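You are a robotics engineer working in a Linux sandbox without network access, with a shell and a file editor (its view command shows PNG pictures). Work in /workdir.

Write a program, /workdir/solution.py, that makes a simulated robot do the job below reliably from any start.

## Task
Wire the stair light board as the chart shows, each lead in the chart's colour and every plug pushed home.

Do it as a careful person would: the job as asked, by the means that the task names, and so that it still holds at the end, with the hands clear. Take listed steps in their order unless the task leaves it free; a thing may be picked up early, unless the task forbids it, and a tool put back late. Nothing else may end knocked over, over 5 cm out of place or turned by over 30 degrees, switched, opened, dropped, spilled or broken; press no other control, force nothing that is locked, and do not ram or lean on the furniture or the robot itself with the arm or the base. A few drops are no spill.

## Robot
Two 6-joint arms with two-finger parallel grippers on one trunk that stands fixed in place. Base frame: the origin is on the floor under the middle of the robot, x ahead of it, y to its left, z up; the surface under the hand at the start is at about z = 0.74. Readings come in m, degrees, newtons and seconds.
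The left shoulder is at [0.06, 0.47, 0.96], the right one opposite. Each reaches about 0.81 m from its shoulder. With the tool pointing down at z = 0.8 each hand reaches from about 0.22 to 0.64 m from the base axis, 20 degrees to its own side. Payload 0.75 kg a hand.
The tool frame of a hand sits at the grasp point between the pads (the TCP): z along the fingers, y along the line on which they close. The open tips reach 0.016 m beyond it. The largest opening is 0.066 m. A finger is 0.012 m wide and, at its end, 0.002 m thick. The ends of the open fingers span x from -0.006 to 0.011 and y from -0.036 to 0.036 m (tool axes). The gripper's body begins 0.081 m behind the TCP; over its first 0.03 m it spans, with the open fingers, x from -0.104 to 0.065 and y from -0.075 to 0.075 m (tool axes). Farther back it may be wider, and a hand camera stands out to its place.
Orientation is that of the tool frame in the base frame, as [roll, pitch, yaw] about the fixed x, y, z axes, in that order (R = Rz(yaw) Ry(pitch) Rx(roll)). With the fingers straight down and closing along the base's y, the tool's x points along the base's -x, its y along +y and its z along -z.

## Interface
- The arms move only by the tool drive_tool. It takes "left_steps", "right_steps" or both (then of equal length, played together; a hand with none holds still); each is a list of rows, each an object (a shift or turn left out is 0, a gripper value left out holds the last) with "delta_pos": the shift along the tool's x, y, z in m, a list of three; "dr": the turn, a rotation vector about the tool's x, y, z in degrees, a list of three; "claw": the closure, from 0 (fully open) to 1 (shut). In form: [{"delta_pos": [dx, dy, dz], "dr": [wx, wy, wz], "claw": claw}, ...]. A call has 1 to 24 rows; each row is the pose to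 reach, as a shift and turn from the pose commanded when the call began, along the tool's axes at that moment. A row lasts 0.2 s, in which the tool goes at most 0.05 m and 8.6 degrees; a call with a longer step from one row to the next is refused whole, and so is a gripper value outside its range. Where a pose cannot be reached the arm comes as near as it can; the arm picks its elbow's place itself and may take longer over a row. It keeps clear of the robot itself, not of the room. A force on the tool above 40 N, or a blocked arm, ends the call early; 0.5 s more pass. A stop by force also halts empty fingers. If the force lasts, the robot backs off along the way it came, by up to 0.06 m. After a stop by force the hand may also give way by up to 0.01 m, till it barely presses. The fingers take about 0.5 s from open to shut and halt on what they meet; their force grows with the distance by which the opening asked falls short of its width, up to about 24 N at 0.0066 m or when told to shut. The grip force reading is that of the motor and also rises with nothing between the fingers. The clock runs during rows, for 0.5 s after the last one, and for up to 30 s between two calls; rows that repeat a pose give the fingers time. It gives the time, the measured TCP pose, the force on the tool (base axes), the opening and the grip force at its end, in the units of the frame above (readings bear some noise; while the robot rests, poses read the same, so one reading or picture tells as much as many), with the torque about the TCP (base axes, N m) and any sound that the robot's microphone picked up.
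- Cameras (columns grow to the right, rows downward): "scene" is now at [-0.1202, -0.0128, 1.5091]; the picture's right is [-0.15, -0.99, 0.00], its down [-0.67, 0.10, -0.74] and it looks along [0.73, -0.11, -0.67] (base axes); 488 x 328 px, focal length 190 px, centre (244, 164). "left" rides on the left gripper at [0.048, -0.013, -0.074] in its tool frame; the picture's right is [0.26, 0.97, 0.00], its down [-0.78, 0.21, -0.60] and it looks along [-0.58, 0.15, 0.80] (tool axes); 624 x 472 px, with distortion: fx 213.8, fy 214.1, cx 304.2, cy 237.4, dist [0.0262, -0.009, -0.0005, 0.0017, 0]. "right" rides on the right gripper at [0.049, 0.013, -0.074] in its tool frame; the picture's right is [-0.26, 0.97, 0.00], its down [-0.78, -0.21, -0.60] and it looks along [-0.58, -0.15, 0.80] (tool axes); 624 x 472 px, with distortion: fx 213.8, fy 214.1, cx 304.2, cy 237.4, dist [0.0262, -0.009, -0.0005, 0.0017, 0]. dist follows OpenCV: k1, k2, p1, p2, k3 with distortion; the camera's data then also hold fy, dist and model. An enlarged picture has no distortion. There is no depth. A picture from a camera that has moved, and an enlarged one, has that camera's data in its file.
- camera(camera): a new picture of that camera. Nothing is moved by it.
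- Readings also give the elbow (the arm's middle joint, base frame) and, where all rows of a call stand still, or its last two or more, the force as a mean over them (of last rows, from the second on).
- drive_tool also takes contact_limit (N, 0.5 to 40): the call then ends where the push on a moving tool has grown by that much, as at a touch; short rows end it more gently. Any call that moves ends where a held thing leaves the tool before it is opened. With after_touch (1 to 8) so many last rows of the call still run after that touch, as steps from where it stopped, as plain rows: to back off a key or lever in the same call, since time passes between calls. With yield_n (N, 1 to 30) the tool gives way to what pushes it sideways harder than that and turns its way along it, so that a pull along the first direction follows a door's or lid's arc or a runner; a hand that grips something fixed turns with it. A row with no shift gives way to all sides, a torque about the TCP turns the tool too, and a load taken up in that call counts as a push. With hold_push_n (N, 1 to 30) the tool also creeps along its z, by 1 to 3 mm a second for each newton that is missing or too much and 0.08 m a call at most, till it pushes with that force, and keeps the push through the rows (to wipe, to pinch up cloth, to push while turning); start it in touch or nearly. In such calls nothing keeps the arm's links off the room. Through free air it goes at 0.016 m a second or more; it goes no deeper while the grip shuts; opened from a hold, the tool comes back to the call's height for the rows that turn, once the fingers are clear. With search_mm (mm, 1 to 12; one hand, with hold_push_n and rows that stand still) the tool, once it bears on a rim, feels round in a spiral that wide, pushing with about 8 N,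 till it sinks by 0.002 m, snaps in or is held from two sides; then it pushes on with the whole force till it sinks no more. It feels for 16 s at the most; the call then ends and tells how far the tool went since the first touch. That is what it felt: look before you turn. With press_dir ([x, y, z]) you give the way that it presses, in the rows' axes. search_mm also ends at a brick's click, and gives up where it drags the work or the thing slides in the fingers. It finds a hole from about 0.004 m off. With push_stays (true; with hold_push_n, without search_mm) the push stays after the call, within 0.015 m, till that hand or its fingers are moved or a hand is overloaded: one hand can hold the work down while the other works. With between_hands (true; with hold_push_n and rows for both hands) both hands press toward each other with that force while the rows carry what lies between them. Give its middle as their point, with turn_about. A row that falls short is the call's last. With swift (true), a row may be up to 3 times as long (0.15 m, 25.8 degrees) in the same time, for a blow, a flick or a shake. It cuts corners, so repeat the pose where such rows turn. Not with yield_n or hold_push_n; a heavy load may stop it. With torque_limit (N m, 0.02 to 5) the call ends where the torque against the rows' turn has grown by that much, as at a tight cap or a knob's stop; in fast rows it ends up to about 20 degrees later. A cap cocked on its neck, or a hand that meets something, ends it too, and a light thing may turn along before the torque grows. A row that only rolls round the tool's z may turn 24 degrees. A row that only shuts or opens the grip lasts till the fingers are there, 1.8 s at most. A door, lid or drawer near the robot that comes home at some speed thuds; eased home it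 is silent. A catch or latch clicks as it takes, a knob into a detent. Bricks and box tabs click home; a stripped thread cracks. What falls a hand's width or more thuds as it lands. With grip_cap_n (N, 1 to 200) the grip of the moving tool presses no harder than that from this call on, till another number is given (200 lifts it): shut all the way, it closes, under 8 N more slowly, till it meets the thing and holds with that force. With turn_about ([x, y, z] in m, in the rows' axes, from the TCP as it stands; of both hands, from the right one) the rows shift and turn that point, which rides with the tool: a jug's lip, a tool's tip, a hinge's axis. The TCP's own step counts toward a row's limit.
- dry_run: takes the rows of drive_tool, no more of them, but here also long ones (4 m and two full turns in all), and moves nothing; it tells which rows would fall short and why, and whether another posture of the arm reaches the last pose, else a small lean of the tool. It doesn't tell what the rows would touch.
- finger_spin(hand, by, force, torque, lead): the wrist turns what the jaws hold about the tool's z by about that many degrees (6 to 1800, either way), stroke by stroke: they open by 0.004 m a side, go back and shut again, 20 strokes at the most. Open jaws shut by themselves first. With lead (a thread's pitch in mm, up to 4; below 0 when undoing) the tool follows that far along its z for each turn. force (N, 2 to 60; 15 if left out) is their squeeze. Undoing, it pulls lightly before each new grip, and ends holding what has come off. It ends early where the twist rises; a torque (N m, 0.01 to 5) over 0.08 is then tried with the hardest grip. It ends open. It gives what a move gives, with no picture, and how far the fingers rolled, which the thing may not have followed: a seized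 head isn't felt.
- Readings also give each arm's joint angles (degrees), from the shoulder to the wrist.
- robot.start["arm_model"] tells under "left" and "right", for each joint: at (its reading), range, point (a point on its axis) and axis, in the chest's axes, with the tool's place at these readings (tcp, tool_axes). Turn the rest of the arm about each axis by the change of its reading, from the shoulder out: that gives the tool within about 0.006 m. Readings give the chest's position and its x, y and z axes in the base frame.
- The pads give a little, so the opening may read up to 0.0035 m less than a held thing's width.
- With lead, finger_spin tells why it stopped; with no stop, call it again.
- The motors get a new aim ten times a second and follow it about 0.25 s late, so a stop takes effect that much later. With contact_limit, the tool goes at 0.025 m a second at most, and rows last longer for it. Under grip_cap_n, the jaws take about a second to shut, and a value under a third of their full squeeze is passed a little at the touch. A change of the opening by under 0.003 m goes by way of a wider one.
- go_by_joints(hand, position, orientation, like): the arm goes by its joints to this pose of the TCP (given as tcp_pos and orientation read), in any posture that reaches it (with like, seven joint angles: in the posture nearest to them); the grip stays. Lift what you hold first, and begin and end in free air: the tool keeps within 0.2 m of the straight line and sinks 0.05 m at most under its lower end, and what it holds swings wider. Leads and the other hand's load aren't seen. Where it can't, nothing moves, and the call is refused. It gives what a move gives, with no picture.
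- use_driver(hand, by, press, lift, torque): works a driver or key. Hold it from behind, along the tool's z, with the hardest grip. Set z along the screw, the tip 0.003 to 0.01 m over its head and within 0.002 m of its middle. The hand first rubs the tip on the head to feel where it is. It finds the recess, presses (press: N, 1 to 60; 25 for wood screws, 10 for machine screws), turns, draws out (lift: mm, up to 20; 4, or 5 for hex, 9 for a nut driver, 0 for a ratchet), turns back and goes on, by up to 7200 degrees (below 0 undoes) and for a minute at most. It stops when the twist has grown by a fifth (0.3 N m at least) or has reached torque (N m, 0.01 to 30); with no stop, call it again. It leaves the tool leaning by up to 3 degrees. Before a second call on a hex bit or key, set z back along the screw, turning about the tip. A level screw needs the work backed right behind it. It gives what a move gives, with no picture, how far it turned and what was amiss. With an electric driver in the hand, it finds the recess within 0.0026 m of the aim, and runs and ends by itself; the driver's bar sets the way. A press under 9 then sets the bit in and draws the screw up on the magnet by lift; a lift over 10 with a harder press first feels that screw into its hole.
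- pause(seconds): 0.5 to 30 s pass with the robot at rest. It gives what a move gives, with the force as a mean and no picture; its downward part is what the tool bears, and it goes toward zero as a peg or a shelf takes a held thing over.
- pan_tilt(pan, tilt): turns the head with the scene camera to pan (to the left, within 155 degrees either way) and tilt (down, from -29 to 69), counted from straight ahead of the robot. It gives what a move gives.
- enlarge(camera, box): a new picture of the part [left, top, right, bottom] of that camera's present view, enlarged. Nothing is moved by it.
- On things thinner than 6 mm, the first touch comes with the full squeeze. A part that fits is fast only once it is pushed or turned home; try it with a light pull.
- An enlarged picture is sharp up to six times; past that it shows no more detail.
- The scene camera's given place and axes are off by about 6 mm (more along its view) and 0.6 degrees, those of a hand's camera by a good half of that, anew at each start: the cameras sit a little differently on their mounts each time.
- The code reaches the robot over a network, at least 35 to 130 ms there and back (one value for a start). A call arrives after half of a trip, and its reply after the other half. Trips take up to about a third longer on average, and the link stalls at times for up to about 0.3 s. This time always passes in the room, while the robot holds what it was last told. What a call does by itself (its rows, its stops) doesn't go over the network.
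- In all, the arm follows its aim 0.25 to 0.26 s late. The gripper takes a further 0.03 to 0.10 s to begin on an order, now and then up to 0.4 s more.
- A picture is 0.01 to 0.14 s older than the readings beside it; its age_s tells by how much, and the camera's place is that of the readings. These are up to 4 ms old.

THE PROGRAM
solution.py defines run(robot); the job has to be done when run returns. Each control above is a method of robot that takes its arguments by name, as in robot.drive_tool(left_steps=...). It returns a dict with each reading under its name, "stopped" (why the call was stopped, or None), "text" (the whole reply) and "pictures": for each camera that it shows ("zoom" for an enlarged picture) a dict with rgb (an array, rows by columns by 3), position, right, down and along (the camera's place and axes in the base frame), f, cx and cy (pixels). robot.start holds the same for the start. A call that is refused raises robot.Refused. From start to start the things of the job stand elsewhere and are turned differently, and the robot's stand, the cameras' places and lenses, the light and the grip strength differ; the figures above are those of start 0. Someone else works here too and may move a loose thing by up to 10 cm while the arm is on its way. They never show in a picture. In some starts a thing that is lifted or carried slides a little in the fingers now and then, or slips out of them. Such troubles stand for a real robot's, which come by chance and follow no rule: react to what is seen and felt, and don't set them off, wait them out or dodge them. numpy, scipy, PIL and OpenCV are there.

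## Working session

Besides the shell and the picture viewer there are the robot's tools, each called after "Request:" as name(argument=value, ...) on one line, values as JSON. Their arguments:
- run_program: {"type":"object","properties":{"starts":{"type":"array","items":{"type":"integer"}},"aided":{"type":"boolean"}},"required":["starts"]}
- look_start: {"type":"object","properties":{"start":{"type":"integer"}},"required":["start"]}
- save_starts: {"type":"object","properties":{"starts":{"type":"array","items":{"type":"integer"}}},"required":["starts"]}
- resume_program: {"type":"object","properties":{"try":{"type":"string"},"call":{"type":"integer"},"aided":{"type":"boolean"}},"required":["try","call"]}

Start 0 reads:
time_s: 0.0
left_tcp_pos: [0.3305, 0.1238, 1.0016]
left_orientation: [179.3, -0.5, 179.8]
left_force: [-0.5, 0.0, 0.8]
left_wrist_torque: [0.08, 0.01, 0.0]
left_width: 0.0663
left_gripper_force: 0.0
left_joint angles: [52.0, 16.8, 0.0, 78.7, 0.0, 85.4, 51.7]
left_elbow: [0.149, 0.3577, 1.2302]
right_tcp_pos: [0.3154, -0.158, 1.0314]
right_orientation: [-179.4, -0.6, -179.8]
right_force: [0.9, -0.1, 0.0]
right_wrist_torque: [0.0, -0.01, -0.01]
right_width: 0.0659
right_gripper_force: 0.0
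right_joint angles: [50.6, 9.2, 0.0, 83.8, 0.2, 87.9, 50.3]
right_elbow: [0.1293, -0.389, 1.2456]
chest position: [0.0, -0.0001, 0.9601]
chest axes: [[1.0, 0.0, 0.0], [0.0, 1.0, 0.0], [0.0, 0.0, 1.0]]
head pan, tilt: [-8.3, 42.3]
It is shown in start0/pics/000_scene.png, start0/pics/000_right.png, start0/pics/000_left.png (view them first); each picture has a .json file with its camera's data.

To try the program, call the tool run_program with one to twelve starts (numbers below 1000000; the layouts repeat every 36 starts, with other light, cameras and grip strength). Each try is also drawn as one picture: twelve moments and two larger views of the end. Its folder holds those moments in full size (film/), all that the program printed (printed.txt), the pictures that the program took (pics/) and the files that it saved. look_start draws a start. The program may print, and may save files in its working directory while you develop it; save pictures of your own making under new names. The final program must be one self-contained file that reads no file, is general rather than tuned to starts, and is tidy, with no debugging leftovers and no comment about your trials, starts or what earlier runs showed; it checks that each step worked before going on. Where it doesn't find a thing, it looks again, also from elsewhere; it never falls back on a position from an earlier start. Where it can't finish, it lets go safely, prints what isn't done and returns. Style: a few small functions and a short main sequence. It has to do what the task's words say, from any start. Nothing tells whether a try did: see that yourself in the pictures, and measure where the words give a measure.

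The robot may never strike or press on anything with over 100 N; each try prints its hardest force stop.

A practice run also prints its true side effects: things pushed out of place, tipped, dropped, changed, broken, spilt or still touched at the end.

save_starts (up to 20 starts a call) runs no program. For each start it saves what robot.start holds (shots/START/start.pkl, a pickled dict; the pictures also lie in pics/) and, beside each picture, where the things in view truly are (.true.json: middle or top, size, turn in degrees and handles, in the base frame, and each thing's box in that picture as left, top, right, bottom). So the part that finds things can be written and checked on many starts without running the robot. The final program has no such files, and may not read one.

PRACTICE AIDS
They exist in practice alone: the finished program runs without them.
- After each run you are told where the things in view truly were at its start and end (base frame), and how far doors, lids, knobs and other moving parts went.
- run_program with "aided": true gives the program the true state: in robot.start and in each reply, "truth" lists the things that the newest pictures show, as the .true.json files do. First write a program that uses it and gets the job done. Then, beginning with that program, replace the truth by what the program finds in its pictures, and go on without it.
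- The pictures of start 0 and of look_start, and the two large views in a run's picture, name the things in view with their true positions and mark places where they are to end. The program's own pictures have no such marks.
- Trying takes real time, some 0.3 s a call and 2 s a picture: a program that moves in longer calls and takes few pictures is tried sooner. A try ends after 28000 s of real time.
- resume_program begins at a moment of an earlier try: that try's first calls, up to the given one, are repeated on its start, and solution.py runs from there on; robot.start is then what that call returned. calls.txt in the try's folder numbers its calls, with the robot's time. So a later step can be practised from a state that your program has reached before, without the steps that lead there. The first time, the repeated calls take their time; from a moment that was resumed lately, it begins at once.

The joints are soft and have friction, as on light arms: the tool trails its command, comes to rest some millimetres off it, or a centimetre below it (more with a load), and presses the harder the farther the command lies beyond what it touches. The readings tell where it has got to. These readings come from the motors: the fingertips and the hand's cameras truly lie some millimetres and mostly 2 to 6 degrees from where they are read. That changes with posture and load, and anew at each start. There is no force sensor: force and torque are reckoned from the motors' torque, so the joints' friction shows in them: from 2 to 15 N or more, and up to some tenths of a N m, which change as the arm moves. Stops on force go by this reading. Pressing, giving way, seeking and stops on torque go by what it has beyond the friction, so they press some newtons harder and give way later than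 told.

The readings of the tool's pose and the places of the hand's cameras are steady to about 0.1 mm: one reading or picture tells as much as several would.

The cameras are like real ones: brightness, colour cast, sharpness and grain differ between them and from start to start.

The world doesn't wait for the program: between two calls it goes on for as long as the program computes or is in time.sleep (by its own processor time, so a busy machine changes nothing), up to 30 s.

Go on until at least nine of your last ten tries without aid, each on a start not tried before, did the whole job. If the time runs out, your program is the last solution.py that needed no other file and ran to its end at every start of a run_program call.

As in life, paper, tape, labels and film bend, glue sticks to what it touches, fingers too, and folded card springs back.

```bash
cd /workdir; ls -laR . | head -50; cat start0/pics/*.json; nproc; free -g; python3 --version; pip list 2>/dev/null
```

```text
.:
total 16
drwxr-xr-x  4 agent agent 4096 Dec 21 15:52 .
drwxr-xr-x 22 root  root  4096 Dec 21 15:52 ..
drwxr-xr-x  2 agent agent 4096 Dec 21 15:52 pics
drwxr-xr-x  3 agent agent 4096 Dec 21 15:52 start0

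./pics:
total 8
drwxr-xr-x 2 agent agent 4096 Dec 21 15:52 .
drwxr-xr-x 4 agent agent 4096 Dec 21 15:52 ..

./start0:
total 12
drwxr-xr-x 3 agent agent 4096 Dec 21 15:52 .
drwxr-xr-x 4 agent agent 4096 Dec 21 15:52 ..
drwxr-xr-x 2 agent agent 4096 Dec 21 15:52 pics

./start0/pics:
total 964
drwxr-xr-x 2 agent agent   4096 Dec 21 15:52 .
drwxr-xr-x 3 agent agent   4096 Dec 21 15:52 ..
-rw-r--r-- 1 agent agent    273 Jan  1  1970 000_left.json
-rw-r--r-- 1 agent agent 395968 Jan  1  1970 000_left.png
-rw-r--r-- 1 agent agent    276 Jan  1  1970 000_right.json
-rw-r--r-- 1 agent agent 360917 Jan  1  1970 000_right.png
-rw-r--r-- 1 agent agent    201 Jan  1  1970 000_scene.json
-rw-r--r-- 1 agent agent 202675 Jan  1  1970 000_scene.png
{"position": [0.2829, 0.1104, 1.0756], "right": [-0.2515, 0.9677, 0.0141], "down": [0.782, 0.1946, 0.5921], "along": [0.5702, 0.16, -0.8058], "f": 213.8, "cx": 304.2, "cy": 237.4, "fy": 214.1, "dist": [0.0262, -0.009, -0.0005, 0.0017, 0], "model": "radial", "age_s": 0.112}{"position": [0.2685, -0.1445, 1.1055], "right": [0.2524, 0.9676, -0.0125], "down": [0.783, -0.1967, 0.59], "along": [0.5683, -0.1588, -0.8073], "f": 213.8, "cx": 304.2, "cy": 237.4, "fy": 214.1, "dist": [0.0262, -0.009, -0.0005, 0.0017, 0], "model": "radial", "age_s": 0.104}{"position": [-0.1202, -0.0128, 1.5091], "right": [-0.1451, -0.9894, 0.0], "down": [-0.6653, 0.0976, -0.7401], "along": [0.7323, -0.1074, -0.6725], "f": 190.4, "cx": 244.0, "cy": 164.0, "age_s": 0.089}2
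               total        used        free      shared  buff/cache   available
Mem:               3           0           3           0           0           3
Swap:              0           0           0
Python 3.13.15
```

View /workdir/start0/pics/000_scene.png

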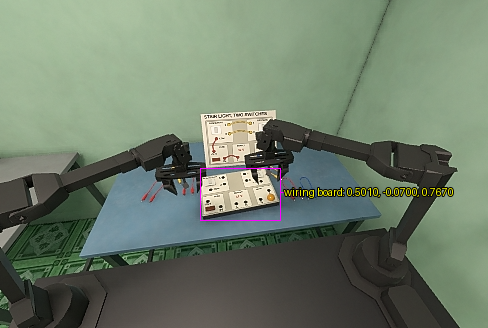

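View /workdir/start0/pics/000_left.png

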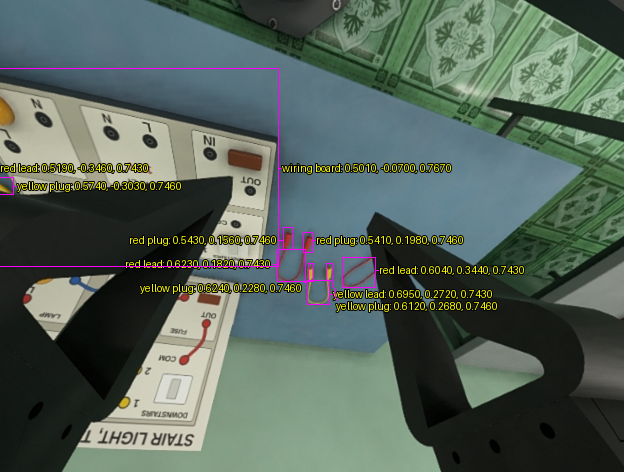

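View /workdir/start0/pics/000_right.png

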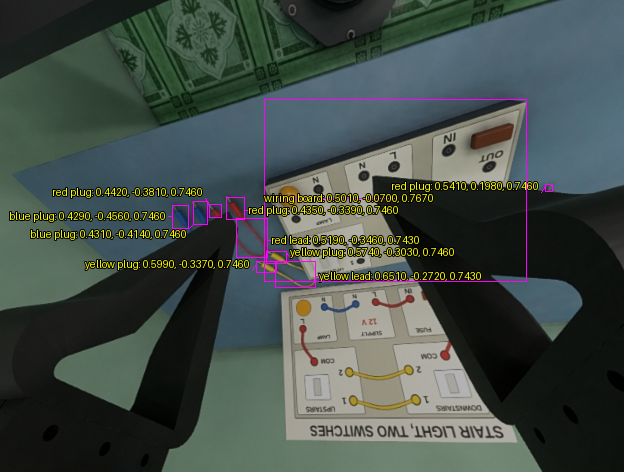

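Request:
save_starts(starts=[0,1,2,3,4,5,6,7,8,9,10,11,12,13,14,15,16,17])

```text
shots/0: start.pkl, pics/000_scene.true.json, pics/000_right.true.json, pics/000_left.true.json
shots/1: start.pkl, pics/000_scene.true.json, pics/000_right.true.json, pics/000_left.true.json
shots/2: start.pkl, pics/000_scene.true.json, pics/000_right.true.json, pics/000_left.true.json
shots/3: start.pkl, pics/000_scene.true.json, pics/000_right.true.json, pics/000_left.true.json
shots/4: start.pkl, pics/000_scene.true.json, pics/000_right.true.json, pics/000_left.true.json
shots/5: start.pkl, pics/000_scene.true.json, pics/000_right.true.json, pics/000_left.true.json
shots/6: start.pkl, pics/000_scene.true.json, pics/000_right.true.json, pics/000_left.true.json
shots/7: start.pkl, pics/000_scene.true.json, pics/000_right.true.json, pics/000_left.true.json
shots/8: start.pkl, pics/000_scene.true.json, pics/000_right.true.json, pics/000_left.true.json
shots/9: start.pkl, pics/000_scene.true.json, pics/000_right.true.json, pics/000_left.true.json
shots/10: start.pkl, pics/000_scene.true.json, pics/000_right.true.json, pics/000_left.true.json
shots/11: start.pkl, pics/000_scene.true.json, pics/000_right.true.json, pics/000_left.true.json
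shots/12: start.pkl, pics/000_scene.true.json, pics/000_right.true.json, pics/000_left.true.json
shots/13: start.pkl, pics/000_scene.true.json, pics/000_right.true.json, pics/000_left.true.json
shots/14: start.pkl, pics/000_scene.true.json, pics/000_right.true.json, pics/000_left.true.json
shots/15: start.pkl, pics/000_scene.true.json, pics/000_right.true.json, pics/000_left.true.json
shots/16: start.pkl, pics/000_scene.true.json, pics/000_right.true.json, pics/000_left.true.json
shots/17: start.pkl, pics/000_scene.true.json, pics/000_right.true.json, pics/000_left.true.json
```

Request:
look_start(start=1)

```text
time_s: 0.0
left_tcp_pos: [0.423, 0.3365, 1.0257]
left_orientation: [179.6, -0.8, 179.9]
left_force: [-0.1, -0.6, -0.5]
left_wrist_torque: [-0.02, -0.02, -0.01]
left_width: 0.0661
left_gripper_force: 0.0
left_joint angles: [20.2, 6.1, 0.0, 89.0, -0.1, 85.9, 20.1]
left_elbow: [0.1467, 0.4387, 1.251]
right_tcp_pos: [0.3507, -0.0262, 0.9623]
right_orientation: [-179.3, -0.6, -179.8]
right_force: [0.0, 0.2, -1.1]
right_wrist_torque: [0.0, 0.03, -0.01]
right_width: 0.0659
right_gripper_force: 0.0
right_joint angles: [56.7, 38.7, 0.0, 50.3, 0.1, 91.9, 56.5]
right_elbow: [0.1866, -0.2724, 1.156]
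chest position: [0.0001, 0.0001, 0.9601]
chest axes: [[1.0, -0.0002, 0.0], [0.0002, 1.0, 0.0], [0.0, 0.0, 1.0]]
head pan, tilt: [14.0, 61.4]
pictures: runs/002_start1/pics/000_scene.png, runs/002_start1/pics/000_right.png, runs/002_start1/pics/000_left.png
```

Request:
save_starts(starts=[18,19,20,21,22,23,24,25,26,27,28,29,30,31,32,33,34,35])

```text
shots/18: start.pkl, pics/000_scene.true.json, pics/000_right.true.json, pics/000_left.true.json
shots/19: start.pkl, pics/000_scene.true.json, pics/000_right.true.json, pics/000_left.true.json
shots/20: start.pkl, pics/000_scene.true.json, pics/000_right.true.json, pics/000_left.true.json
shots/21: start.pkl, pics/000_scene.true.json, pics/000_right.true.json, pics/000_left.true.json
shots/22: start.pkl, pics/000_scene.true.json, pics/000_right.true.json, pics/000_left.true.json
shots/23: start.pkl, pics/000_scene.true.json, pics/000_right.true.json, pics/000_left.true.json
shots/24: start.pkl, pics/000_scene.true.json, pics/000_right.true.json, pics/000_left.true.json
shots/25: start.pkl, pics/000_scene.true.json, pics/000_right.true.json, pics/000_left.true.json
shots/26: start.pkl, pics/000_scene.true.json, pics/000_right.true.json, pics/000_left.true.json
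shots/27: start.pkl, pics/000_scene.true.json, pics/000_right.true.json, pics/000_left.true.json
shots/28: start.pkl, pics/000_scene.true.json, pics/000_right.true.json, pics/000_left.true.json
shots/29: start.pkl, pics/000_scene.true.json, pics/000_right.true.json, pics/000_left.true.json
shots/30: start.pkl, pics/000_scene.true.json, pics/000_right.true.json, pics/000_left.true.json
shots/31: start.pkl, pics/000_scene.true.json, pics/000_right.true.json, pics/000_left.true.json
shots/32: start.pkl, pics/000_scene.true.json, pics/000_right.true.json, pics/000_left.true.json
shots/33: start.pkl, pics/000_scene.true.json, pics/000_right.true.json, pics/000_left.true.json
shots/34: start.pkl, pics/000_scene.true.json, pics/000_right.true.json, pics/000_left.true.json
shots/35: start.pkl, pics/000_scene.true.json, pics/000_right.true.json, pics/000_left.true.json
```

```bash
cd /workdir; ls shots/0/pics; for c in scene left right; do cat shots/0/pics/000_$c.true.json; echo; done; python3 -c "
import pickle,pprint
d=pickle.load(open('shots/0/start.pkl','rb'))
for k,v in d.items():
    if k=='pictures':
        for c,p in v.items(): print(c,{a:(b if a!='rgb' else b.shape) for a,b in p.items()})
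    else: print(k,v)
"; python3 -c "import cv2,scipy,numpy;print(cv2.__version__,scipy.__version__,numpy.__version__)"; python3 -c "import matplotlib"
```

```text
000_left.json
000_left.png
000_left.true.json
000_right.json
000_right.png
000_right.true.json
000_scene.json
000_scene.png
000_scene.true.json
{"time_s": 0.0, "things": [{"name": "red lead", "centre": [0.623, 0.182, 0.743], "corners": [[0.666, 0.167, 0.742], [0.668, 0.198, 0.742], [0.566, 0.2, 0.746], [0.568, 0.158, 0.746]], "top_z": 0.746}, {"name": "red plug", "centre": [0.541, 0.198, 0.746], "size": [0.012, 0.012, 0.053], "yaw": -87.0, "tilt": 90, "foot_top_z": [0.74, 0.752]}, {"name": "red plug", "centre": [0.543, 0.156, 0.746], "size": [0.012, 0.012, 0.053], "yaw": -87.0, "tilt": 90, "foot_top_z": [0.74, 0.752]}, {"name": "red lead", "centre": [0.519, -0.346, 0.743], "corners": [[0.563, -0.356, 0.742], [0.561, -0.325, 0.742], [0.459, -0.335, 0.746], [0.466, -0.376, 0.746]], "top_z": 0.746}, {"name": "red plug", "centre": [0.435, -0.339, 0.746], "size": [0.012, 0.012, 0.053], "yaw": -80.0, "tilt": 90, "foot_top_z": [0.74, 0.752]}, {"name": "red plug", "centre": [0.442, -0.381, 0.746], "size": [0.012, 0.012, 0.053], "yaw": -80.0, "tilt": 90, "foot_top_z": [0.74, 0.752]}, {"name": "yellow lead", "centre": [0.695, 0.272, 0.743], "corners": [[0.738, 0.266, 0.742], [0.729, 0.299, 0.742], [0.635, 0.276, 0.746], [0.648, 0.236, 0.746]], "top_z": 0.746}, {"name": "yellow plug", "centre": [0.612, 0.268, 0.746], "size": [0.012, 0.012, 0.053], "yaw": -72.0, "tilt": 90, "foot_top_z": [0.74, 0.752]}, {"name": "yellow plug", "centre": [0.624, 0.228, 0.746], "size": [0.012, 0.012, 0.053], "yaw": -72.0, "tilt": 90, "foot_top_z": [0.74, 0.752]}, {"name": "yellow lead", "centre": [0.651, -0.272, 0.743], "corners": [[0.694,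 -0.265, 0.742], [0.674, -0.236, 0.742], [0.593, -0.289, 0.746], [0.618, -0.322, 0.746]], "top_z": 0.746}, {"name": "yellow plug", "centre": [0.574, -0.303, 0.746], "size": [0.012, 0.012, 0.053], "yaw": -53.0, "tilt": 90, "foot_top_z": [0.74, 0.752]}, {"name": "yellow plug", "centre": [0.599, -0.337, 0.746], "size": [0.012, 0.012, 0.053], "yaw": -53.0, "tilt": 90, "foot_top_z": [0.74, 0.752]}, {"name": "red lead", "centre": [0.604, 0.344, 0.743], "corners": [[0.649, 0.346, 0.742], [0.557, 0.382, 0.746], [0.543, 0.343, 0.746], [0.637, 0.314, 0.742]], "top_z": 0.746}, {"name": "blue plug", "centre": [0.431, -0.414, 0.746], "size": [0.012, 0.012, 0.053], "yaw": -93.0, "tilt": 90, "foot_top_z": [0.74, 0.752]}, {"name": "blue plug", "centre": [0.429, -0.456, 0.746], "size": [0.012, 0.012, 0.053], "yaw": -93.0, "tilt": 90, "foot_top_z": [0.74, 0.752]}, {"name": "wiring board", "centre": [0.501, -0.07, 0.767], "size": [0.36, 0.24, 0.054], "yaw": -86.0, "tilt": 0, "foot_top_z": [0.74, 0.794], "box": [200, 168, 280, 220]}]}
{"time_s": 0.0, "things": [{"name": "red lead", "centre": [0.623, 0.182, 0.743], "corners": [[0.666, 0.167, 0.742], [0.668, 0.198, 0.742], [0.566, 0.2, 0.746], [0.568, 0.158, 0.746]], "top_z": 0.746, "box": [277, 249, 305, 281]}, {"name": "red plug", "centre": [0.541, 0.198, 0.746], "size": [0.012, 0.012, 0.053], "yaw": -87.0, "tilt": 90, "foot_top_z": [0.74, 0.752], "box": [303, 232, 312, 252]}, {"name": "red plug", "centre": [0.543, 0.156, 0.746], "size": [0.012, 0.012, 0.053], "yaw": -87.0, "tilt": 90, "foot_top_z": [0.74, 0.752], "box": [283, 227, 292, 249]}, {"name": "red lead", "centre": [0.519, -0.346, 0.743], "corners": [[0.563, -0.356, 0.742], [0.561, -0.325, 0.742], [0.459, -0.335, 0.746], [0.466, -0.376, 0.746]], "top_z": 0.746, "box": [-22, 157, -9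, 184]}, {"name": "red plug", "centre": [0.435, -0.339, 0.746], "size": [0.012, 0.012, 0.053], "yaw": -80.0, "tilt": 90, "foot_top_z": [0.74, 0.752]}, {"name": "red plug", "centre": [0.442, -0.381, 0.746], "size": [0.012, 0.012, 0.053], "yaw": -80.0, "tilt": 90, "foot_top_z": [0.74, 0.752]}, {"name": "yellow lead", "centre": [0.695, 0.272, 0.743], "corners": [[0.738, 0.266, 0.742], [0.729, 0.299, 0.742], [0.635, 0.276, 0.746], [0.648, 0.236, 0.746]], "top_z": 0.746, "box": [307, 280, 329, 304]}, {"name": "yellow plug", "centre": [0.612, 0.268, 0.746], "size": [0.012, 0.012, 0.053], "yaw": -72.0, "tilt": 90, "foot_top_z": [0.74, 0.752], "box": [326, 263, 332, 280]}, {"name": "yellow plug", "centre": [0.624, 0.228, 0.746], "size": [0.012, 0.012, 0.053], "yaw": -72.0, "tilt": 90, "foot_top_z": [0.74, 0.752], "box": [308, 263, 313, 281]}, {"name": "yellow lead", "centre": [0.651, -0.272, 0.743], "corners": [[0.694, -0.265, 0.742], [0.674, -0.236, 0.742], [0.593, -0.289, 0.746], [0.618, -0.322, 0.746]], "top_z": 0.746}, {"name": "yellow plug", "centre": [0.574, -0.303, 0.746], "size": [0.012, 0.012, 0.053], "yaw": -53.0, "tilt": 90, "foot_top_z": [0.74, 0.752], "box": [-15, 177, 13, 194]}, {"name": "yellow plug", "centre": [0.599, -0.337, 0.746], "size": [0.012, 0.012, 0.053], "yaw": -53.0, "tilt": 90, "foot_top_z": [0.74, 0.752]}, {"name": "red lead", "centre": [0.604, 0.344, 0.743], "corners": [[0.649, 0.346, 0.742], [0.557, 0.382, 0.746], [0.543, 0.343, 0.746], [0.637, 0.314, 0.742]], "top_z": 0.746, "box": [342, 257, 375, 287]}, {"name": "blue plug", "centre": [0.431, -0.414, 0.746], "size": [0.012, 0.012, 0.053], "yaw": -93.0, "tilt": 90, "foot_top_z": [0.74, 0.752]}, {"name": "blue plug", "centre": [0.429, -0.456, 0.746], "size": [0.012, 0.012, 0.053], "yaw": -93.0, "tilt":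 90, "foot_top_z": [0.74, 0.752]}, {"name": "wiring board", "centre": [0.501, -0.07, 0.767], "size": [0.36, 0.24, 0.054], "yaw": -86.0, "tilt": 0, "foot_top_z": [0.74, 0.794], "box": [-22, 68, 278, 266]}]}
{"time_s": 0.0, "things": [{"name": "red lead", "centre": [0.623, 0.182, 0.743], "corners": [[0.666, 0.167, 0.742], [0.668, 0.198, 0.742], [0.566, 0.2, 0.746], [0.568, 0.158, 0.746]], "top_z": 0.746}, {"name": "red plug", "centre": [0.541, 0.198, 0.746], "size": [0.012, 0.012, 0.053], "yaw": -87.0, "tilt": 90, "foot_top_z": [0.74, 0.752], "box": [545, 184, 552, 191]}, {"name": "red plug", "centre": [0.543, 0.156, 0.746], "size": [0.012, 0.012, 0.053], "yaw": -87.0, "tilt": 90, "foot_top_z": [0.74, 0.752]}, {"name": "red lead", "centre": [0.519, -0.346, 0.743], "corners": [[0.563, -0.356, 0.742], [0.561, -0.325, 0.742], [0.459, -0.335, 0.746], [0.466, -0.376, 0.746]], "top_z": 0.746, "box": [236, 218, 267, 257]}, {"name": "red plug", "centre": [0.435, -0.339, 0.746], "size": [0.012, 0.012, 0.053], "yaw": -80.0, "tilt": 90, "foot_top_z": [0.74, 0.752], "box": [226, 197, 244, 219]}, {"name": "red plug", "centre": [0.442, -0.381, 0.746], "size": [0.012, 0.012, 0.053], "yaw": -80.0, "tilt": 90, "foot_top_z": [0.74, 0.752], "box": [209, 204, 221, 217]}, {"name": "yellow lead", "centre": [0.695, 0.272, 0.743], "corners": [[0.738, 0.266, 0.742], [0.729, 0.299, 0.742], [0.635, 0.276, 0.746], [0.648, 0.236, 0.746]], "top_z": 0.746}, {"name": "yellow plug", "centre": [0.612, 0.268, 0.746], "size": [0.012, 0.012, 0.053], "yaw": -72.0, "tilt": 90, "foot_top_z": [0.74, 0.752]}, {"name": "yellow plug", "centre": [0.624, 0.228, 0.746], "size": [0.012, 0.012, 0.053], "yaw": -72.0, "tilt": 90, "foot_top_z": [0.74, 0.752]}, {"name": "yellow lead", "centre": [0.651, -0.272, 0.743], "corners":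 [[0.694, -0.265, 0.742], [0.674, -0.236, 0.742], [0.593, -0.289, 0.746], [0.618, -0.322, 0.746]], "top_z": 0.746, "box": [275, 261, 315, 287]}, {"name": "yellow plug", "centre": [0.574, -0.303, 0.746], "size": [0.012, 0.012, 0.053], "yaw": -53.0, "tilt": 90, "foot_top_z": [0.74, 0.752], "box": [266, 251, 286, 263]}, {"name": "yellow plug", "centre": [0.599, -0.337, 0.746], "size": [0.012, 0.012, 0.053], "yaw": -53.0, "tilt": 90, "foot_top_z": [0.74, 0.752], "box": [256, 261, 276, 272]}, {"name": "red lead", "centre": [0.604, 0.344, 0.743], "corners": [[0.649, 0.346, 0.742], [0.557, 0.382, 0.746], [0.543, 0.343, 0.746], [0.637, 0.314, 0.742]], "top_z": 0.746}, {"name": "blue plug", "centre": [0.431, -0.414, 0.746], "size": [0.012, 0.012, 0.053], "yaw": -93.0, "tilt": 90, "foot_top_z": [0.74, 0.752], "box": [193, 201, 207, 224]}, {"name": "blue plug", "centre": [0.429, -0.456, 0.746], "size": [0.012, 0.012, 0.053], "yaw": -93.0, "tilt": 90, "foot_top_z": [0.74, 0.752], "box": [172, 205, 188, 228]}, {"name": "wiring board", "centre": [0.501, -0.07, 0.767], "size": [0.36, 0.24, 0.054], "yaw": -86.0, "tilt": 0, "foot_top_z": [0.74, 0.794], "box": [264, 99, 526, 281]}]}
stopped None
text time_s: 0.0
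left_tcp_pos: [0.3305, 0.1238, 1.0016]
left_orientation: [179.3, -0.5, 179.8]
left_force: [-0.5, 0.0, 0.8]
left_wrist_torque: [0.08, 0.01, 0.0]
left_width: 0.0663
left_gripper_force: 0.0
left_joint angles: [52.0, 16.8, 0.0, 78.7, 0.0, 85.4, 51.7]
left_elbow: [0.149, 0.3577, 1.2302]
right_tcp_pos: [0.3154, -0.158, 1.0314]
right_orientation: [-179.4, -0.6, -179.8]
right_force: [0.9, -0.1, 0.0]
right_wrist_torque: [0.0, -0.01, -0.01]
right_width: 0.0659
right_gripper_force: 0.0
right_joint angles: [50.6, 9.2, 0.0, 83.8, 0.2, 87.9, 50.3]
right_elbow: [0.1293, -0.389, 1.2456]
chest position: [0.0, -0.0001, 0.9601]
chest axes: [[1.0, 0.0, 0.0], [0.0, 1.0, 0.0], [0.0, 0.0, 1.0]]
head pan, tilt: [-8.3, 42.3]
time_s 0.0
left_tcp_pos [0.3305, 0.1238, 1.0016]
left_orientation [179.3, -0.5, 179.8]
left_force [-0.5, 0.0, 0.8]
left_wrist_torque [0.08, 0.01, 0.0]
left_width 0.0663
left_gripper_force 0.0
left_joint angles [52.0, 16.8, 0.0, 78.7, 0.0, 85.4, 51.7]
left_elbow [0.149, 0.3577, 1.2302]
right_tcp_pos [0.3154, -0.158, 1.0314]
right_orientation [-179.4, -0.6, -179.8]
right_force [0.9, -0.1, 0.0]
right_wrist_torque [0.0, -0.01, -0.01]
right_width 0.0659
right_gripper_force 0.0
right_joint angles [50.6, 9.2, 0.0, 83.8, 0.2, 87.9, 50.3]
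right_elbow [0.1293, -0.389, 1.2456]
chest position [0.0, -0.0001, 0.9601]
chest axes [[1.0, 0.0, 0.0], [0.0, 1.0, 0.0], [0.0, 0.0, 1.0]]
head pan, tilt [-8.3, 42.3]
scene {'position': array([-0.1202, -0.0128,  1.5091]), 'right': array([-0.1451, -0.9894,  0.    ]), 'down': array([-0.6653,  0.0976, -0.7401]), 'along': array([ 0.7323, -0.1074, -0.6725]), 'f': 190.4, 'cx': 244.0, 'cy': 164.0, 'age_s': 0.089, 'rgb': (328, 488, 3)}
right {'position': array([ 0.2685, -0.1445,  1.1055]), 'right': array([ 0.2524,  0.9676, -0.0125]), 'down': array([ 0.783 , -0.1967,  0.59  ]), 'along': array([ 0.5683, -0.1588, -0.8073]), 'f': 213.8, 'cx': 304.2, 'cy': 237.4, 'fy': 214.1, 'dist': array([ 0.0262, -0.009 , -0.0005,  0.0017,  0.    ]), 'model': 'radial', 'age_s': 0.104, 'rgb': (472, 624, 3)}
left {'position': array([0.2829, 0.1104, 1.0756]), 'right': array([-0.2515,  0.9677,  0.0141]), 'down': array([0.782 , 0.1946, 0.5921]), 'along': array([ 0.5702,  0.16  , -0.8058]), 'f': 213.8, 'cx': 304.2, 'cy': 237.4, 'fy': 214.1, 'dist': array([ 0.0262, -0.009 , -0.0005,  0.0017,  0.    ]), 'model': 'radial', 'age_s': 0.112, 'rgb': (472, 624, 3)}
arm_model {'left': {'at': [51.98, 16.81, 0.0, 78.69, 0.02, 85.41, 51.72], 'range': [[-175.0, 175.0], [-104.0, 70.0], [0.0, 0.0], [2.0, 178.0], [-175.0, 175.0], [-105.0, 126.0], [-175.0, 175.0]], 'point': [[0.06, 0.47, -0.048], [0.06, 0.47, 0.0], [0.06, 0.47, 0.0], [0.1485, 0.3567, 0.27], [0.2712, 0.1999, 0.2508], [0.3325, 0.1215, 0.2412], [0.3314, 0.1228, 0.1365]], 'axis': [[0.0, 0.0, -1.0], [0.7878, 0.6159, 0.0], [0.0, 0.0, 0.0], [0.7878, 0.6159, 0.0], [-0.6131, 0.7842, 0.0959], [0.7878, 0.6159, -0.0004], [0.0101, -0.0123, 0.9999]], 'slides': [False, False, False, False, False, False, False], 'tcp': [0.3305, 0.1239, 0.0415], 'tool_axes': [[-1.0, 0.0037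, 0.0093], [0.0038, 0.9999, 0.0122], [-0.0093, 0.0123, -0.9999]]}, 'right': {'at': [50.63, 9.16, 0.0, 83.83, 0.17, 87.88, 50.34], 'range': [[-175.0, 175.0], [-104.0, 70.0], [0.0, 0.0], [2.0, 178.0], [-175.0, 175.0], [-105.0, 126.0], [-175.0, 175.0]], 'point': [[0.06, -0.47, -0.048], [0.06, -0.47, 0.0], [0.06, -0.47, 0.0], [0.1276, -0.3876, 0.2867], [0.2543, -0.2332, 0.2763], [0.3176, -0.156, 0.2711], [0.3164, -0.1571, 0.1663]], 'axis': [[0.0, 0.0, 1.0], [-0.7731, 0.6343, 0.0], [0.0, 0.0, 0.0], [-0.7731, 0.6343, 0.0], [0.6335, 0.772, -0.0521], [-0.773, 0.6344, 0.003], [-0.0119, -0.0098, -0.9999]], 'slides': [False, False, False, False, False, False, False], 'tcp': [0.3153, -0.158, 0.0714], 'tool_axes': [[-0.9999, -0.0041, 0.0111], [-0.0042, 0.9999, -0.0097], [-0.0111, -0.0098, -0.9999]]}}
4.12.0 1.16.1 2.3.5
Traceback (most recent call last):
  File "<string>", line 1, in <module>
    import matplotlib
ModuleNotFoundError: No module named 'matplotlib'
```

```bash
cd /workdir; mkdir -p v; cat > tools_sheet.py <<'E'
import cv2,numpy as np,pickle,json
ims=[]
for s in range(36):
    d=pickle.load(open(f'shots/{s}/start.pkl','rb'))
    im=d['pictures']['scene']['rgb'][:,:,::-1].copy()
    cv2.putText(im,str(s),(5,25),0,0.8,(255,255,255),2)
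    ims.append(im)
for k in range(3):
    rows=[np.hstack(ims[k*12+r*4:k*12+r*4+4]) for r in range(3)]
    cv2.imwrite(f'v/sheet{k}.png',np.vstack(rows))
for s in range(36):
    th={}
    for c in ['scene','left','right']:
        for t in json.load(open(f'shots/{s}/pics/000_{c}.true.json'))['things']:
            th[(t['name'],tuple(t['centre']))]=t
    d=pickle.load(open(f'shots/{s}/start.pkl','rb'))
    print(s,d['left_tcp_pos'],d['right_tcp_pos'],d['head pan, tilt'],d['chest position'], d['pictures']['scene']['f'],d['pictures']['left']['f'])
    print('   ',[(t['name'],t['centre'],t.get('yaw'),t['size']) for t in th.values() if 'plug' not in t['name'] and 'lead' not in t['name']])
    print('   ',' '.join(f"{t['name'][0]}({t['centre'][0]:.2f},{t['centre'][1]:.2f},{t['yaw']:.0f})" for t in sorted(th.values(),key=lambda t:t['centre'][1]) if 'plug' in t['name']))
E
python3 tools_sheet.py
```

```text
0 [0.3305, 0.1238, 1.0016] [0.3154, -0.158, 1.0314] [-8.3, 42.3] [0.0, -0.0001, 0.9601] 190.4 213.8
    [('wiring board', [0.501, -0.07, 0.767], -86.0, [0.36, 0.24, 0.054])]
    b(0.43,-0.46,-93) b(0.43,-0.41,-93) r(0.44,-0.38,-80) r(0.43,-0.34,-80) y(0.60,-0.34,-53) y(0.57,-0.30,-53) r(0.54,0.16,-87) r(0.54,0.20,-87) y(0.62,0.23,-72) y(0.61,0.27,-72)
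1 [0.423, 0.3365, 1.0257] [0.3507, -0.0262, 0.9623] [14.0, 61.4] [0.0001, 0.0001, 0.9601] 221.4 213.8
    []
    r(0.35,-0.24,-116) r(0.37,-0.20,-116) y(0.52,-0.18,-92) y(0.52,-0.14,-92) r(0.44,0.31,-95) r(0.44,0.35,-95) y(0.56,0.37,-68) y(0.55,0.41,-68) r(0.51,0.51,-119) r(0.53,0.55,-119)
2 [0.3762, 0.2713, 0.9851] [0.2841, -0.0478, 1.0562] [-2.7, 46.5] [0.0001, -0.0001, 0.9599] 228.5 213.8
    []
    r(0.32,-0.23,-117) r(0.34,-0.19,-117) y(0.41,-0.19,-90) y(0.41,-0.15,-90) r(0.50,0.31,-89) r(0.50,0.35,-89) r(0.33,0.37,-65) y(0.41,0.39,-77) r(0.31,0.41,-65) y(0.40,0.43,-77)
3 [0.4052, 0.1831, 0.9634] [0.3286, -0.1278, 1.0105] [-19.4, 45.5] [-0.0001, -0.0001, 0.9601] 188.8 213.8
    []
    b(0.38,-0.46,-105) b(0.39,-0.41,-105) y(0.60,-0.33,-80) y(0.59,-0.29,-80) r(0.41,0.16,-71) r(0.40,0.20,-71) y(0.56,0.21,-80) y(0.56,0.25,-79) r(0.40,0.28,-82) r(0.40,0.32,-82)
4 [0.3603, 0.2108, 1.0229] [0.3843, -0.1599, 0.9638] [-6.6, 49.3] [-0.0001, -0.0001, 0.9599] 230.6 213.8
    []
    b(0.28,-0.36,-52) r(0.48,-0.36,-99) y(0.40,-0.33,-73) y(0.39,-0.29,-73) r(0.42,0.20,-99) r(0.43,0.24,-99) y(0.53,0.27,-70) y(0.52,0.31,-70) r(0.33,0.39,-105) r(0.34,0.43,-105)
5 [0.3776, 0.1762, 0.9959] [0.3291, -0.1265, 1.0471] [3.5, 57.1] [0.0, -0.0001, 0.9601] 208.8 213.8
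    [('wiring board', [0.426, -0.015, 0.767], -84.0, [0.36, 0.24, 0.054])]
    r(0.45,-0.36,-72) r(0.44,-0.33,-72) y(0.52,-0.29,-83) y(0.52,-0.25,-83) r(0.42,0.21,-78) r(0.41,0.25,-75) y(0.36,0.30,-112) y(0.38,0.34,-112) r(0.59,0.40,-71)
6 [0.3136, 0.1638, 1.0799] [0.3289, -0.1272, 1.0066] [2.0, 56.1] [-0.0001, -0.0, 0.96] 228.8 213.8
    [('wiring board', [0.378, -0.033, 0.767], -89.0, [0.36, 0.24, 0.054])]
    b(0.48,-0.45,-128) r(0.38,-0.36,-101) r(0.39,-0.32,-101) y(0.30,-0.30,-95) y(0.30,-0.26,-95) r(0.37,0.19,-118) r(0.39,0.22,-118) y(0.45,0.29,-102) y(0.46,0.33,-102)
7 [0.3199, 0.1486, 1.0104] [0.2839, -0.0523, 1.0428] [1.8, 51.8] [-0.0, 0.0001, 0.96] 250.4 213.8
    []
    r(0.38,-0.35,-108) r(0.39,-0.31,-108) y(0.48,-0.26,-81) y(0.47,-0.21,-81) r(0.53,0.25,-82) r(0.53,0.29,-82) y(0.57,0.34,-102) y(0.58,0.38,-102) r(0.39,0.46,-52) r(0.36,0.49,-52)
8 [0.386, 0.3012, 0.9858] [0.2867, -0.0319, 1.0471] [5.0, 59.1] [-0.0001, 0.0, 0.9598] 187.9 213.8
    [('wiring board', [0.522, 0.079, 0.767], -92.0, [0.36, 0.24, 0.054])]
    r(0.41,-0.28,-71) r(0.40,-0.24,-71) y(0.53,-0.19,-121) y(0.55,-0.16,-121) r(0.59,0.29,-83) r(0.59,0.33,-83) y(0.49,0.39,-55) y(0.47,0.42,-55) r(0.59,0.49,-103) r(0.60,0.53,-103)
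9 [0.3182, 0.153, 1.0519] [0.324, -0.1386, 1.0291] [5.5, 55.6] [0.0001, -0.0, 0.9601] 216.8 213.8
    []
    r(0.31,-0.34,-113) y(0.41,-0.33,-87) r(0.33,-0.31,-113) y(0.41,-0.29,-87) r(0.38,0.14,-84) r(0.37,0.18,-84) y(0.40,0.22,-81) y(0.40,0.26,-81) r(0.31,0.32,-79) r(0.30,0.36,-79)
10 [0.2786, 0.0752, 1.0542] [0.2639, -0.1158, 1.085] [-6.4, 58.2] [-0.0001, 0.0, 0.96] 216.6 213.8
    [('wiring board', [0.494, -0.077, 0.767], -92.0, [0.36, 0.24, 0.054])]
    r(0.42,-0.42,-122) r(0.45,-0.38,-122) y(0.54,-0.34,-63) y(0.52,-0.30,-63) r(0.48,0.14,-94) r(0.49,0.18,-94) y(0.34,0.24,-71) y(0.32,0.28,-71) r(0.50,0.31,-104) r(0.51,0.35,-104)
11 [0.3545, 0.2798, 0.9885] [0.2785, -0.0738, 1.0702] [-7.4, 53.5] [0.0, 0.0, 0.9602] 215.8 213.8
    []
    b(0.40,-0.35,-89) r(0.27,-0.24,-93) y(0.43,-0.23,-90) r(0.27,-0.20,-93) y(0.43,-0.19,-90) r(0.30,0.25,-85) r(0.30,0.29,-85) y(0.41,0.33,-90) y(0.41,0.38,-90) r(0.49,0.43,-96)
12 [0.312, 0.1662, 1.0445] [0.389, -0.149, 0.9634] [11.6, 43.4] [0.0, -0.0001, 0.9599] 216.0 213.8
    []
    r(0.45,-0.33,-92) r(0.45,-0.28,-93) y(0.39,-0.24,-116) y(0.41,-0.20,-116) r(0.47,0.25,-93) r(0.48,0.29,-93) y(0.35,0.32,-95) y(0.36,0.36,-95) r(0.43,0.45,-87) r(0.43,0.49,-87)
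13 [0.3293, 0.1266, 1.0424] [0.3212, -0.146, 1.0138] [3.9, 54.2] [0.0, 0.0001, 0.96] 229.4 213.8
    [('wiring board', [0.482, -0.019, 0.767], -83.0, [0.36, 0.24, 0.054])]
    r(0.45,-0.38,-62) y(0.56,-0.29,-96) y(0.57,-0.24,-96) r(0.42,0.22,-94) y(0.52,0.26,-75) r(0.43,0.27,-94) y(0.51,0.30,-75) r(0.43,0.39,-87) r(0.42,0.43,-87)
14 [0.3709, 0.1917, 1.0276] [0.3374, -0.1021, 1.0292] [-11.0, 49.7] [-0.0002, 0.0, 0.9599] 183.5 213.8
    []
    b(0.45,-0.40,-94) r(0.28,-0.35,-69) r(0.27,-0.31,-69) y(0.43,-0.28,-62) y(0.41,-0.24,-62) r(0.45,0.21,-75) r(0.44,0.25,-75) y(0.33,0.28,-110) y(0.34,0.32,-110) r(0.37,0.41,-108) r(0.38,0.46,-108)
15 [0.3879, 0.3908, 1.0676] [0.3502, -0.0369, 1.002] [4.2, 56.4] [0.0001, -0.0002, 0.96] 223.5 213.8
    []
    r(0.24,-0.25,-110) r(0.26,-0.21,-110) y(0.34,-0.21,-76) y(0.33,-0.17,-76) r(0.25,0.30,-100) r(0.26,0.35,-100) y(0.47,0.37,-64) y(0.45,0.40,-64) r(0.51,0.45,-80) r(0.50,0.49,-80)
16 [0.339, 0.098, 0.9931] [0.3265, -0.1347, 1.0448] [-17.8, 49.3] [-0.0, 0.0, 0.9601] 186.8 213.8
    []
    r(0.27,-0.39,-66) r(0.25,-0.35,-66) y(0.33,-0.34,-97) y(0.33,-0.29,-98) r(0.34,0.16,-77) r(0.33,0.20,-78) y(0.40,0.23,-94) y(0.41,0.27,-96) r(0.37,0.32,-91) r(0.37,0.36,-91)
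17 [0.3605, 0.267, 1.0524] [0.345, -0.0701, 0.9857] [13.2, 57.2] [0.0001, -0.0001, 0.9598] 185.2 213.8
    []
    r(0.59,-0.26,-98) r(0.60,-0.22,-98) y(0.46,-0.21,-90) y(0.46,-0.17,-90) r(0.47,0.31,-101) r(0.47,0.35,-101) y(0.56,0.38,-94) y(0.57,0.42,-94) r(0.40,0.46,-115) r(0.42,0.50,-115)
18 [0.3438, 0.2374, 1.077] [0.3496, -0.0419, 0.9619] [10.2, 60.2] [0.0001, -0.0, 0.96] 236.5 213.8
    []
    r(0.32,-0.28,-89) r(0.32,-0.23,-89) y(0.46,-0.18,-63) y(0.44,-0.15,-63) r(0.28,0.30,-57) r(0.26,0.34,-57) y(0.39,0.39,-73) r(0.25,0.43,-80) y(0.38,0.43,-73) r(0.24,0.47,-80)
19 [0.4356, 0.3504, 0.9908] [0.3491, -0.0493, 1.0223] [7.4, 54.9] [0.0003, -0.0001, 0.96] 235.4 213.8
    []
    r(0.30,-0.26,-83) r(0.29,-0.22,-83) y(0.40,-0.17,-95) y(0.41,-0.12,-95) r(0.25,0.31,-102) r(0.26,0.35,-102) y(0.28,0.41,-60) y(0.25,0.45,-59) r(0.44,0.47,-63) r(0.42,0.51,-63)
20 [0.4351, 0.3352, 1.0073] [0.3486, -0.0477, 0.9619] [2.6, 53.7] [-0.0, -0.0001, 0.9599] 192.8 213.8
    []
    b(0.34,-0.37,-85) r(0.29,-0.23,-65) r(0.27,-0.20,-65) y(0.45,-0.18,-96) r(0.30,0.26,-78) r(0.29,0.30,-78) y(0.37,0.34,-96) y(0.38,0.38,-96) r(0.38,0.44,-110) r(0.39,0.48,-110)
21 [0.3439, 0.0756, 1.0242] [0.3651, -0.2004, 1.0306] [-5.5, 48.2] [0.0001, -0.0, 0.9602] 213.3 213.8
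    []
    b(0.56,-0.52,-66) r(0.45,-0.46,-76) r(0.43,-0.42,-76) y(0.34,-0.37,-92) y(0.34,-0.33,-92) r(0.54,0.11,-115) r(0.56,0.15,-115) y(0.33,0.15,-113) y(0.35,0.19,-113) r(0.34,0.29,-108) r(0.36,0.33,-108)
22 [0.3294, 0.1255, 0.9991] [0.2647, -0.1137, 1.0755] [-10.0, 54.8] [-0.0, -0.0001, 0.9599] 218.5 213.8
    [('wiring board', [0.385, -0.061, 0.767], -93.0, [0.36, 0.24, 0.054])]
    r(0.31,-0.38,-66) y(0.41,-0.37,-107) r(0.29,-0.34,-66) r(0.40,0.15,-77) r(0.39,0.19,-77) y(0.50,0.21,-86) r(0.36,0.24,-73) y(0.49,0.26,-86) r(0.34,0.28,-73)
23 [0.3512, 0.2254, 1.0232] [0.3369, -0.1043, 1.0385] [-6.8, 45.1] [-0.0, 0.0002, 0.96] 222.3 213.8
    []
    r(0.54,-0.33,-78) r(0.53,-0.28,-77) y(0.36,-0.25,-119) y(0.38,-0.22,-119) r(0.45,0.24,-105) y(0.29,0.24,-91) r(0.46,0.28,-105) y(0.29,0.29,-91) r(0.37,0.29,-117) r(0.39,0.33,-117)
24 [0.2799, 0.0691, 1.0752] [0.3799, -0.1714, 0.9632] [8.8, 48.6] [0.0001, 0.0001, 0.9599] 182.6 213.8
    [('wiring board', [0.487, -0.08, 0.767], -90.0, [0.36, 0.24, 0.054])]
    b(0.55,-0.51,-117) r(0.50,-0.41,-103) r(0.51,-0.37,-103) y(0.42,-0.35,-82) y(0.42,-0.31,-82) r(0.55,0.15,-98) r(0.56,0.19,-98) y(0.38,0.20,-94) y(0.39,0.24,-94)
25 [0.3322, 0.118, 1.0046] [0.3522, -0.2249, 1.0696] [-14.7, 58.1] [-0.0001, -0.0001, 0.96] 184.1 213.8
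    []
    r(0.34,-0.42,-90) r(0.34,-0.38,-90) y(0.51,-0.34,-68) y(0.49,-0.30,-68) r(0.37,0.15,-78) r(0.36,0.20,-81) y(0.35,0.23,-98) y(0.36,0.28,-99) r(0.48,0.32,-116) r(0.50,0.36,-116)
26 [0.3141, 0.1625, 1.0849] [0.325, -0.1368, 0.9972] [-2.8, 55.3] [-0.0001, 0.0002, 0.96] 183.9 213.8
    [('wiring board', [0.475, -0.013, 0.767], -90.0, [0.36, 0.24, 0.054])]
    b(0.39,-0.42,-72) b(0.38,-0.38,-72) r(0.36,-0.31,-65) y(0.43,-0.31,-113) r(0.34,-0.27,-65) y(0.45,-0.27,-113) r(0.41,0.20,-108) r(0.42,0.24,-108) y(0.34,0.29,-77) y(0.34,0.33,-77)
27 [0.3752, 0.1821, 1.0079] [0.3316, -0.1171, 0.9885] [4.7, 62.0] [0.0, -0.0, 0.9599] 250.6 213.8
    []
    r(0.42,-0.36,-127) r(0.44,-0.32,-127) y(0.25,-0.29,-117) y(0.27,-0.26,-117) r(0.36,0.19,-102) r(0.37,0.23,-102) y(0.36,0.28,-67) y(0.35,0.32,-67) r(0.42,0.38,-113) r(0.44,0.42,-114)
28 [0.3801, 0.2709, 1.0265] [0.2811, -0.065, 1.0719] [-1.1, 58.0] [-0.0001, -0.0001, 0.9599] 253.4 213.8
    []
    r(0.39,-0.30,-96) r(0.39,-0.26,-96) y(0.48,-0.24,-96) y(0.48,-0.20,-96) r(0.52,0.26,-82) y(0.41,0.27,-91) r(0.51,0.30,-82) y(0.41,0.32,-91) r(0.37,0.36,-83) r(0.36,0.40,-83)
29 [0.4092, 0.2759, 1.0238] [0.2832, -0.0522, 1.0447] [-3.5, 61.0] [-0.0002, -0.0002, 0.9602] 212.8 213.8
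    [('wiring board', [0.539, 0.024, 0.767], -94.0, [0.36, 0.24, 0.054])]
    y(0.54,-0.24,-105) y(0.55,-0.20,-105) r(0.39,0.24,-113) r(0.41,0.28,-113) y(0.64,0.34,-88) y(0.64,0.38,-88) r(0.52,0.45,-78) r(0.51,0.49,-78)
30 [0.2758, 0.0871, 1.0773] [0.4192, -0.2628, 1.0346] [3.0, 50.1] [-0.0001, 0.0, 0.96] 207.5 213.8
    []
    b(0.43,-0.53,-68) b(0.41,-0.49,-68) r(0.30,-0.39,-74) y(0.39,-0.37,-111) r(0.29,-0.35,-74) y(0.40,-0.33,-111) r(0.50,0.15,-121) y(0.40,0.18,-71) r(0.52,0.19,-121) y(0.39,0.22,-71)
31 [0.2655, 0.1144, 1.0697] [0.3576, -0.2164, 1.0363] [-15.1, 50.4] [0.0002, 0.0001, 0.96] 182.7 213.8
    []
    r(0.49,-0.42,-87) r(0.48,-0.38,-87) y(0.45,-0.34,-75) y(0.44,-0.30,-75) r(0.44,0.17,-54) r(0.41,0.20,-54) y(0.64,0.22,-78) y(0.63,0.26,-78) r(0.50,0.33,-122) r(0.52,0.36,-122)
32 [0.343, 0.2373, 1.0091] [0.3441, -0.072, 0.9906] [-4.6, 47.4] [0.0, -0.0001, 0.96] 240.3 213.8
    []
    b(0.29,-0.33,-52) y(0.29,-0.26,-111) r(0.50,-0.26,-65) y(0.31,-0.22,-111) r(0.34,0.26,-57) r(0.32,0.29,-57) y(0.47,0.36,-70) r(0.33,0.37,-82) y(0.45,0.40,-70) r(0.32,0.41,-82)
33 [0.3753, 0.1818, 1.0128] [0.3275, -0.1304, 1.057] [5.1, 59.1] [0.0001, -0.0001, 0.9598] 223.7 213.8
    []
    r(0.47,-0.38,-107) y(0.61,-0.34,-67) r(0.48,-0.34,-107) y(0.60,-0.30,-67) r(0.46,0.15,-91) r(0.46,0.20,-91) y(0.48,0.25,-71) y(0.46,0.29,-71) r(0.62,0.35,-102) r(0.63,0.39,-102)
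34 [0.3349, 0.2495, 1.0691] [0.3503, -0.0358, 0.9618] [13.5, 49.1] [-0.0, 0.0, 0.9599] 214.6 213.8
    [('wiring board', [0.502, 0.092, 0.767], -87.0, [0.36, 0.24, 0.054])]
    b(0.49,-0.38,-112) r(0.57,-0.27,-87) r(0.56,-0.23,-87) y(0.42,-0.19,-69) y(0.41,-0.15,-69) r(0.40,0.31,-101) r(0.41,0.35,-101) y(0.61,0.37,-77) y(0.60,0.41,-77)
35 [0.3362, 0.1057, 1.0017] [0.2624, -0.1209, 1.0863] [-6.8, 55.3] [0.0003, -0.0001, 0.96] 245.9 213.8
    []
    r(0.34,-0.38,-92) r(0.34,-0.34,-92) y(0.46,-0.32,-91) y(0.47,-0.28,-91) y(0.35,0.16,-109) r(0.51,0.17,-90) y(0.36,0.20,-109) r(0.51,0.21,-90) r(0.38,0.29,-86) r(0.38,0.34,-86)
```

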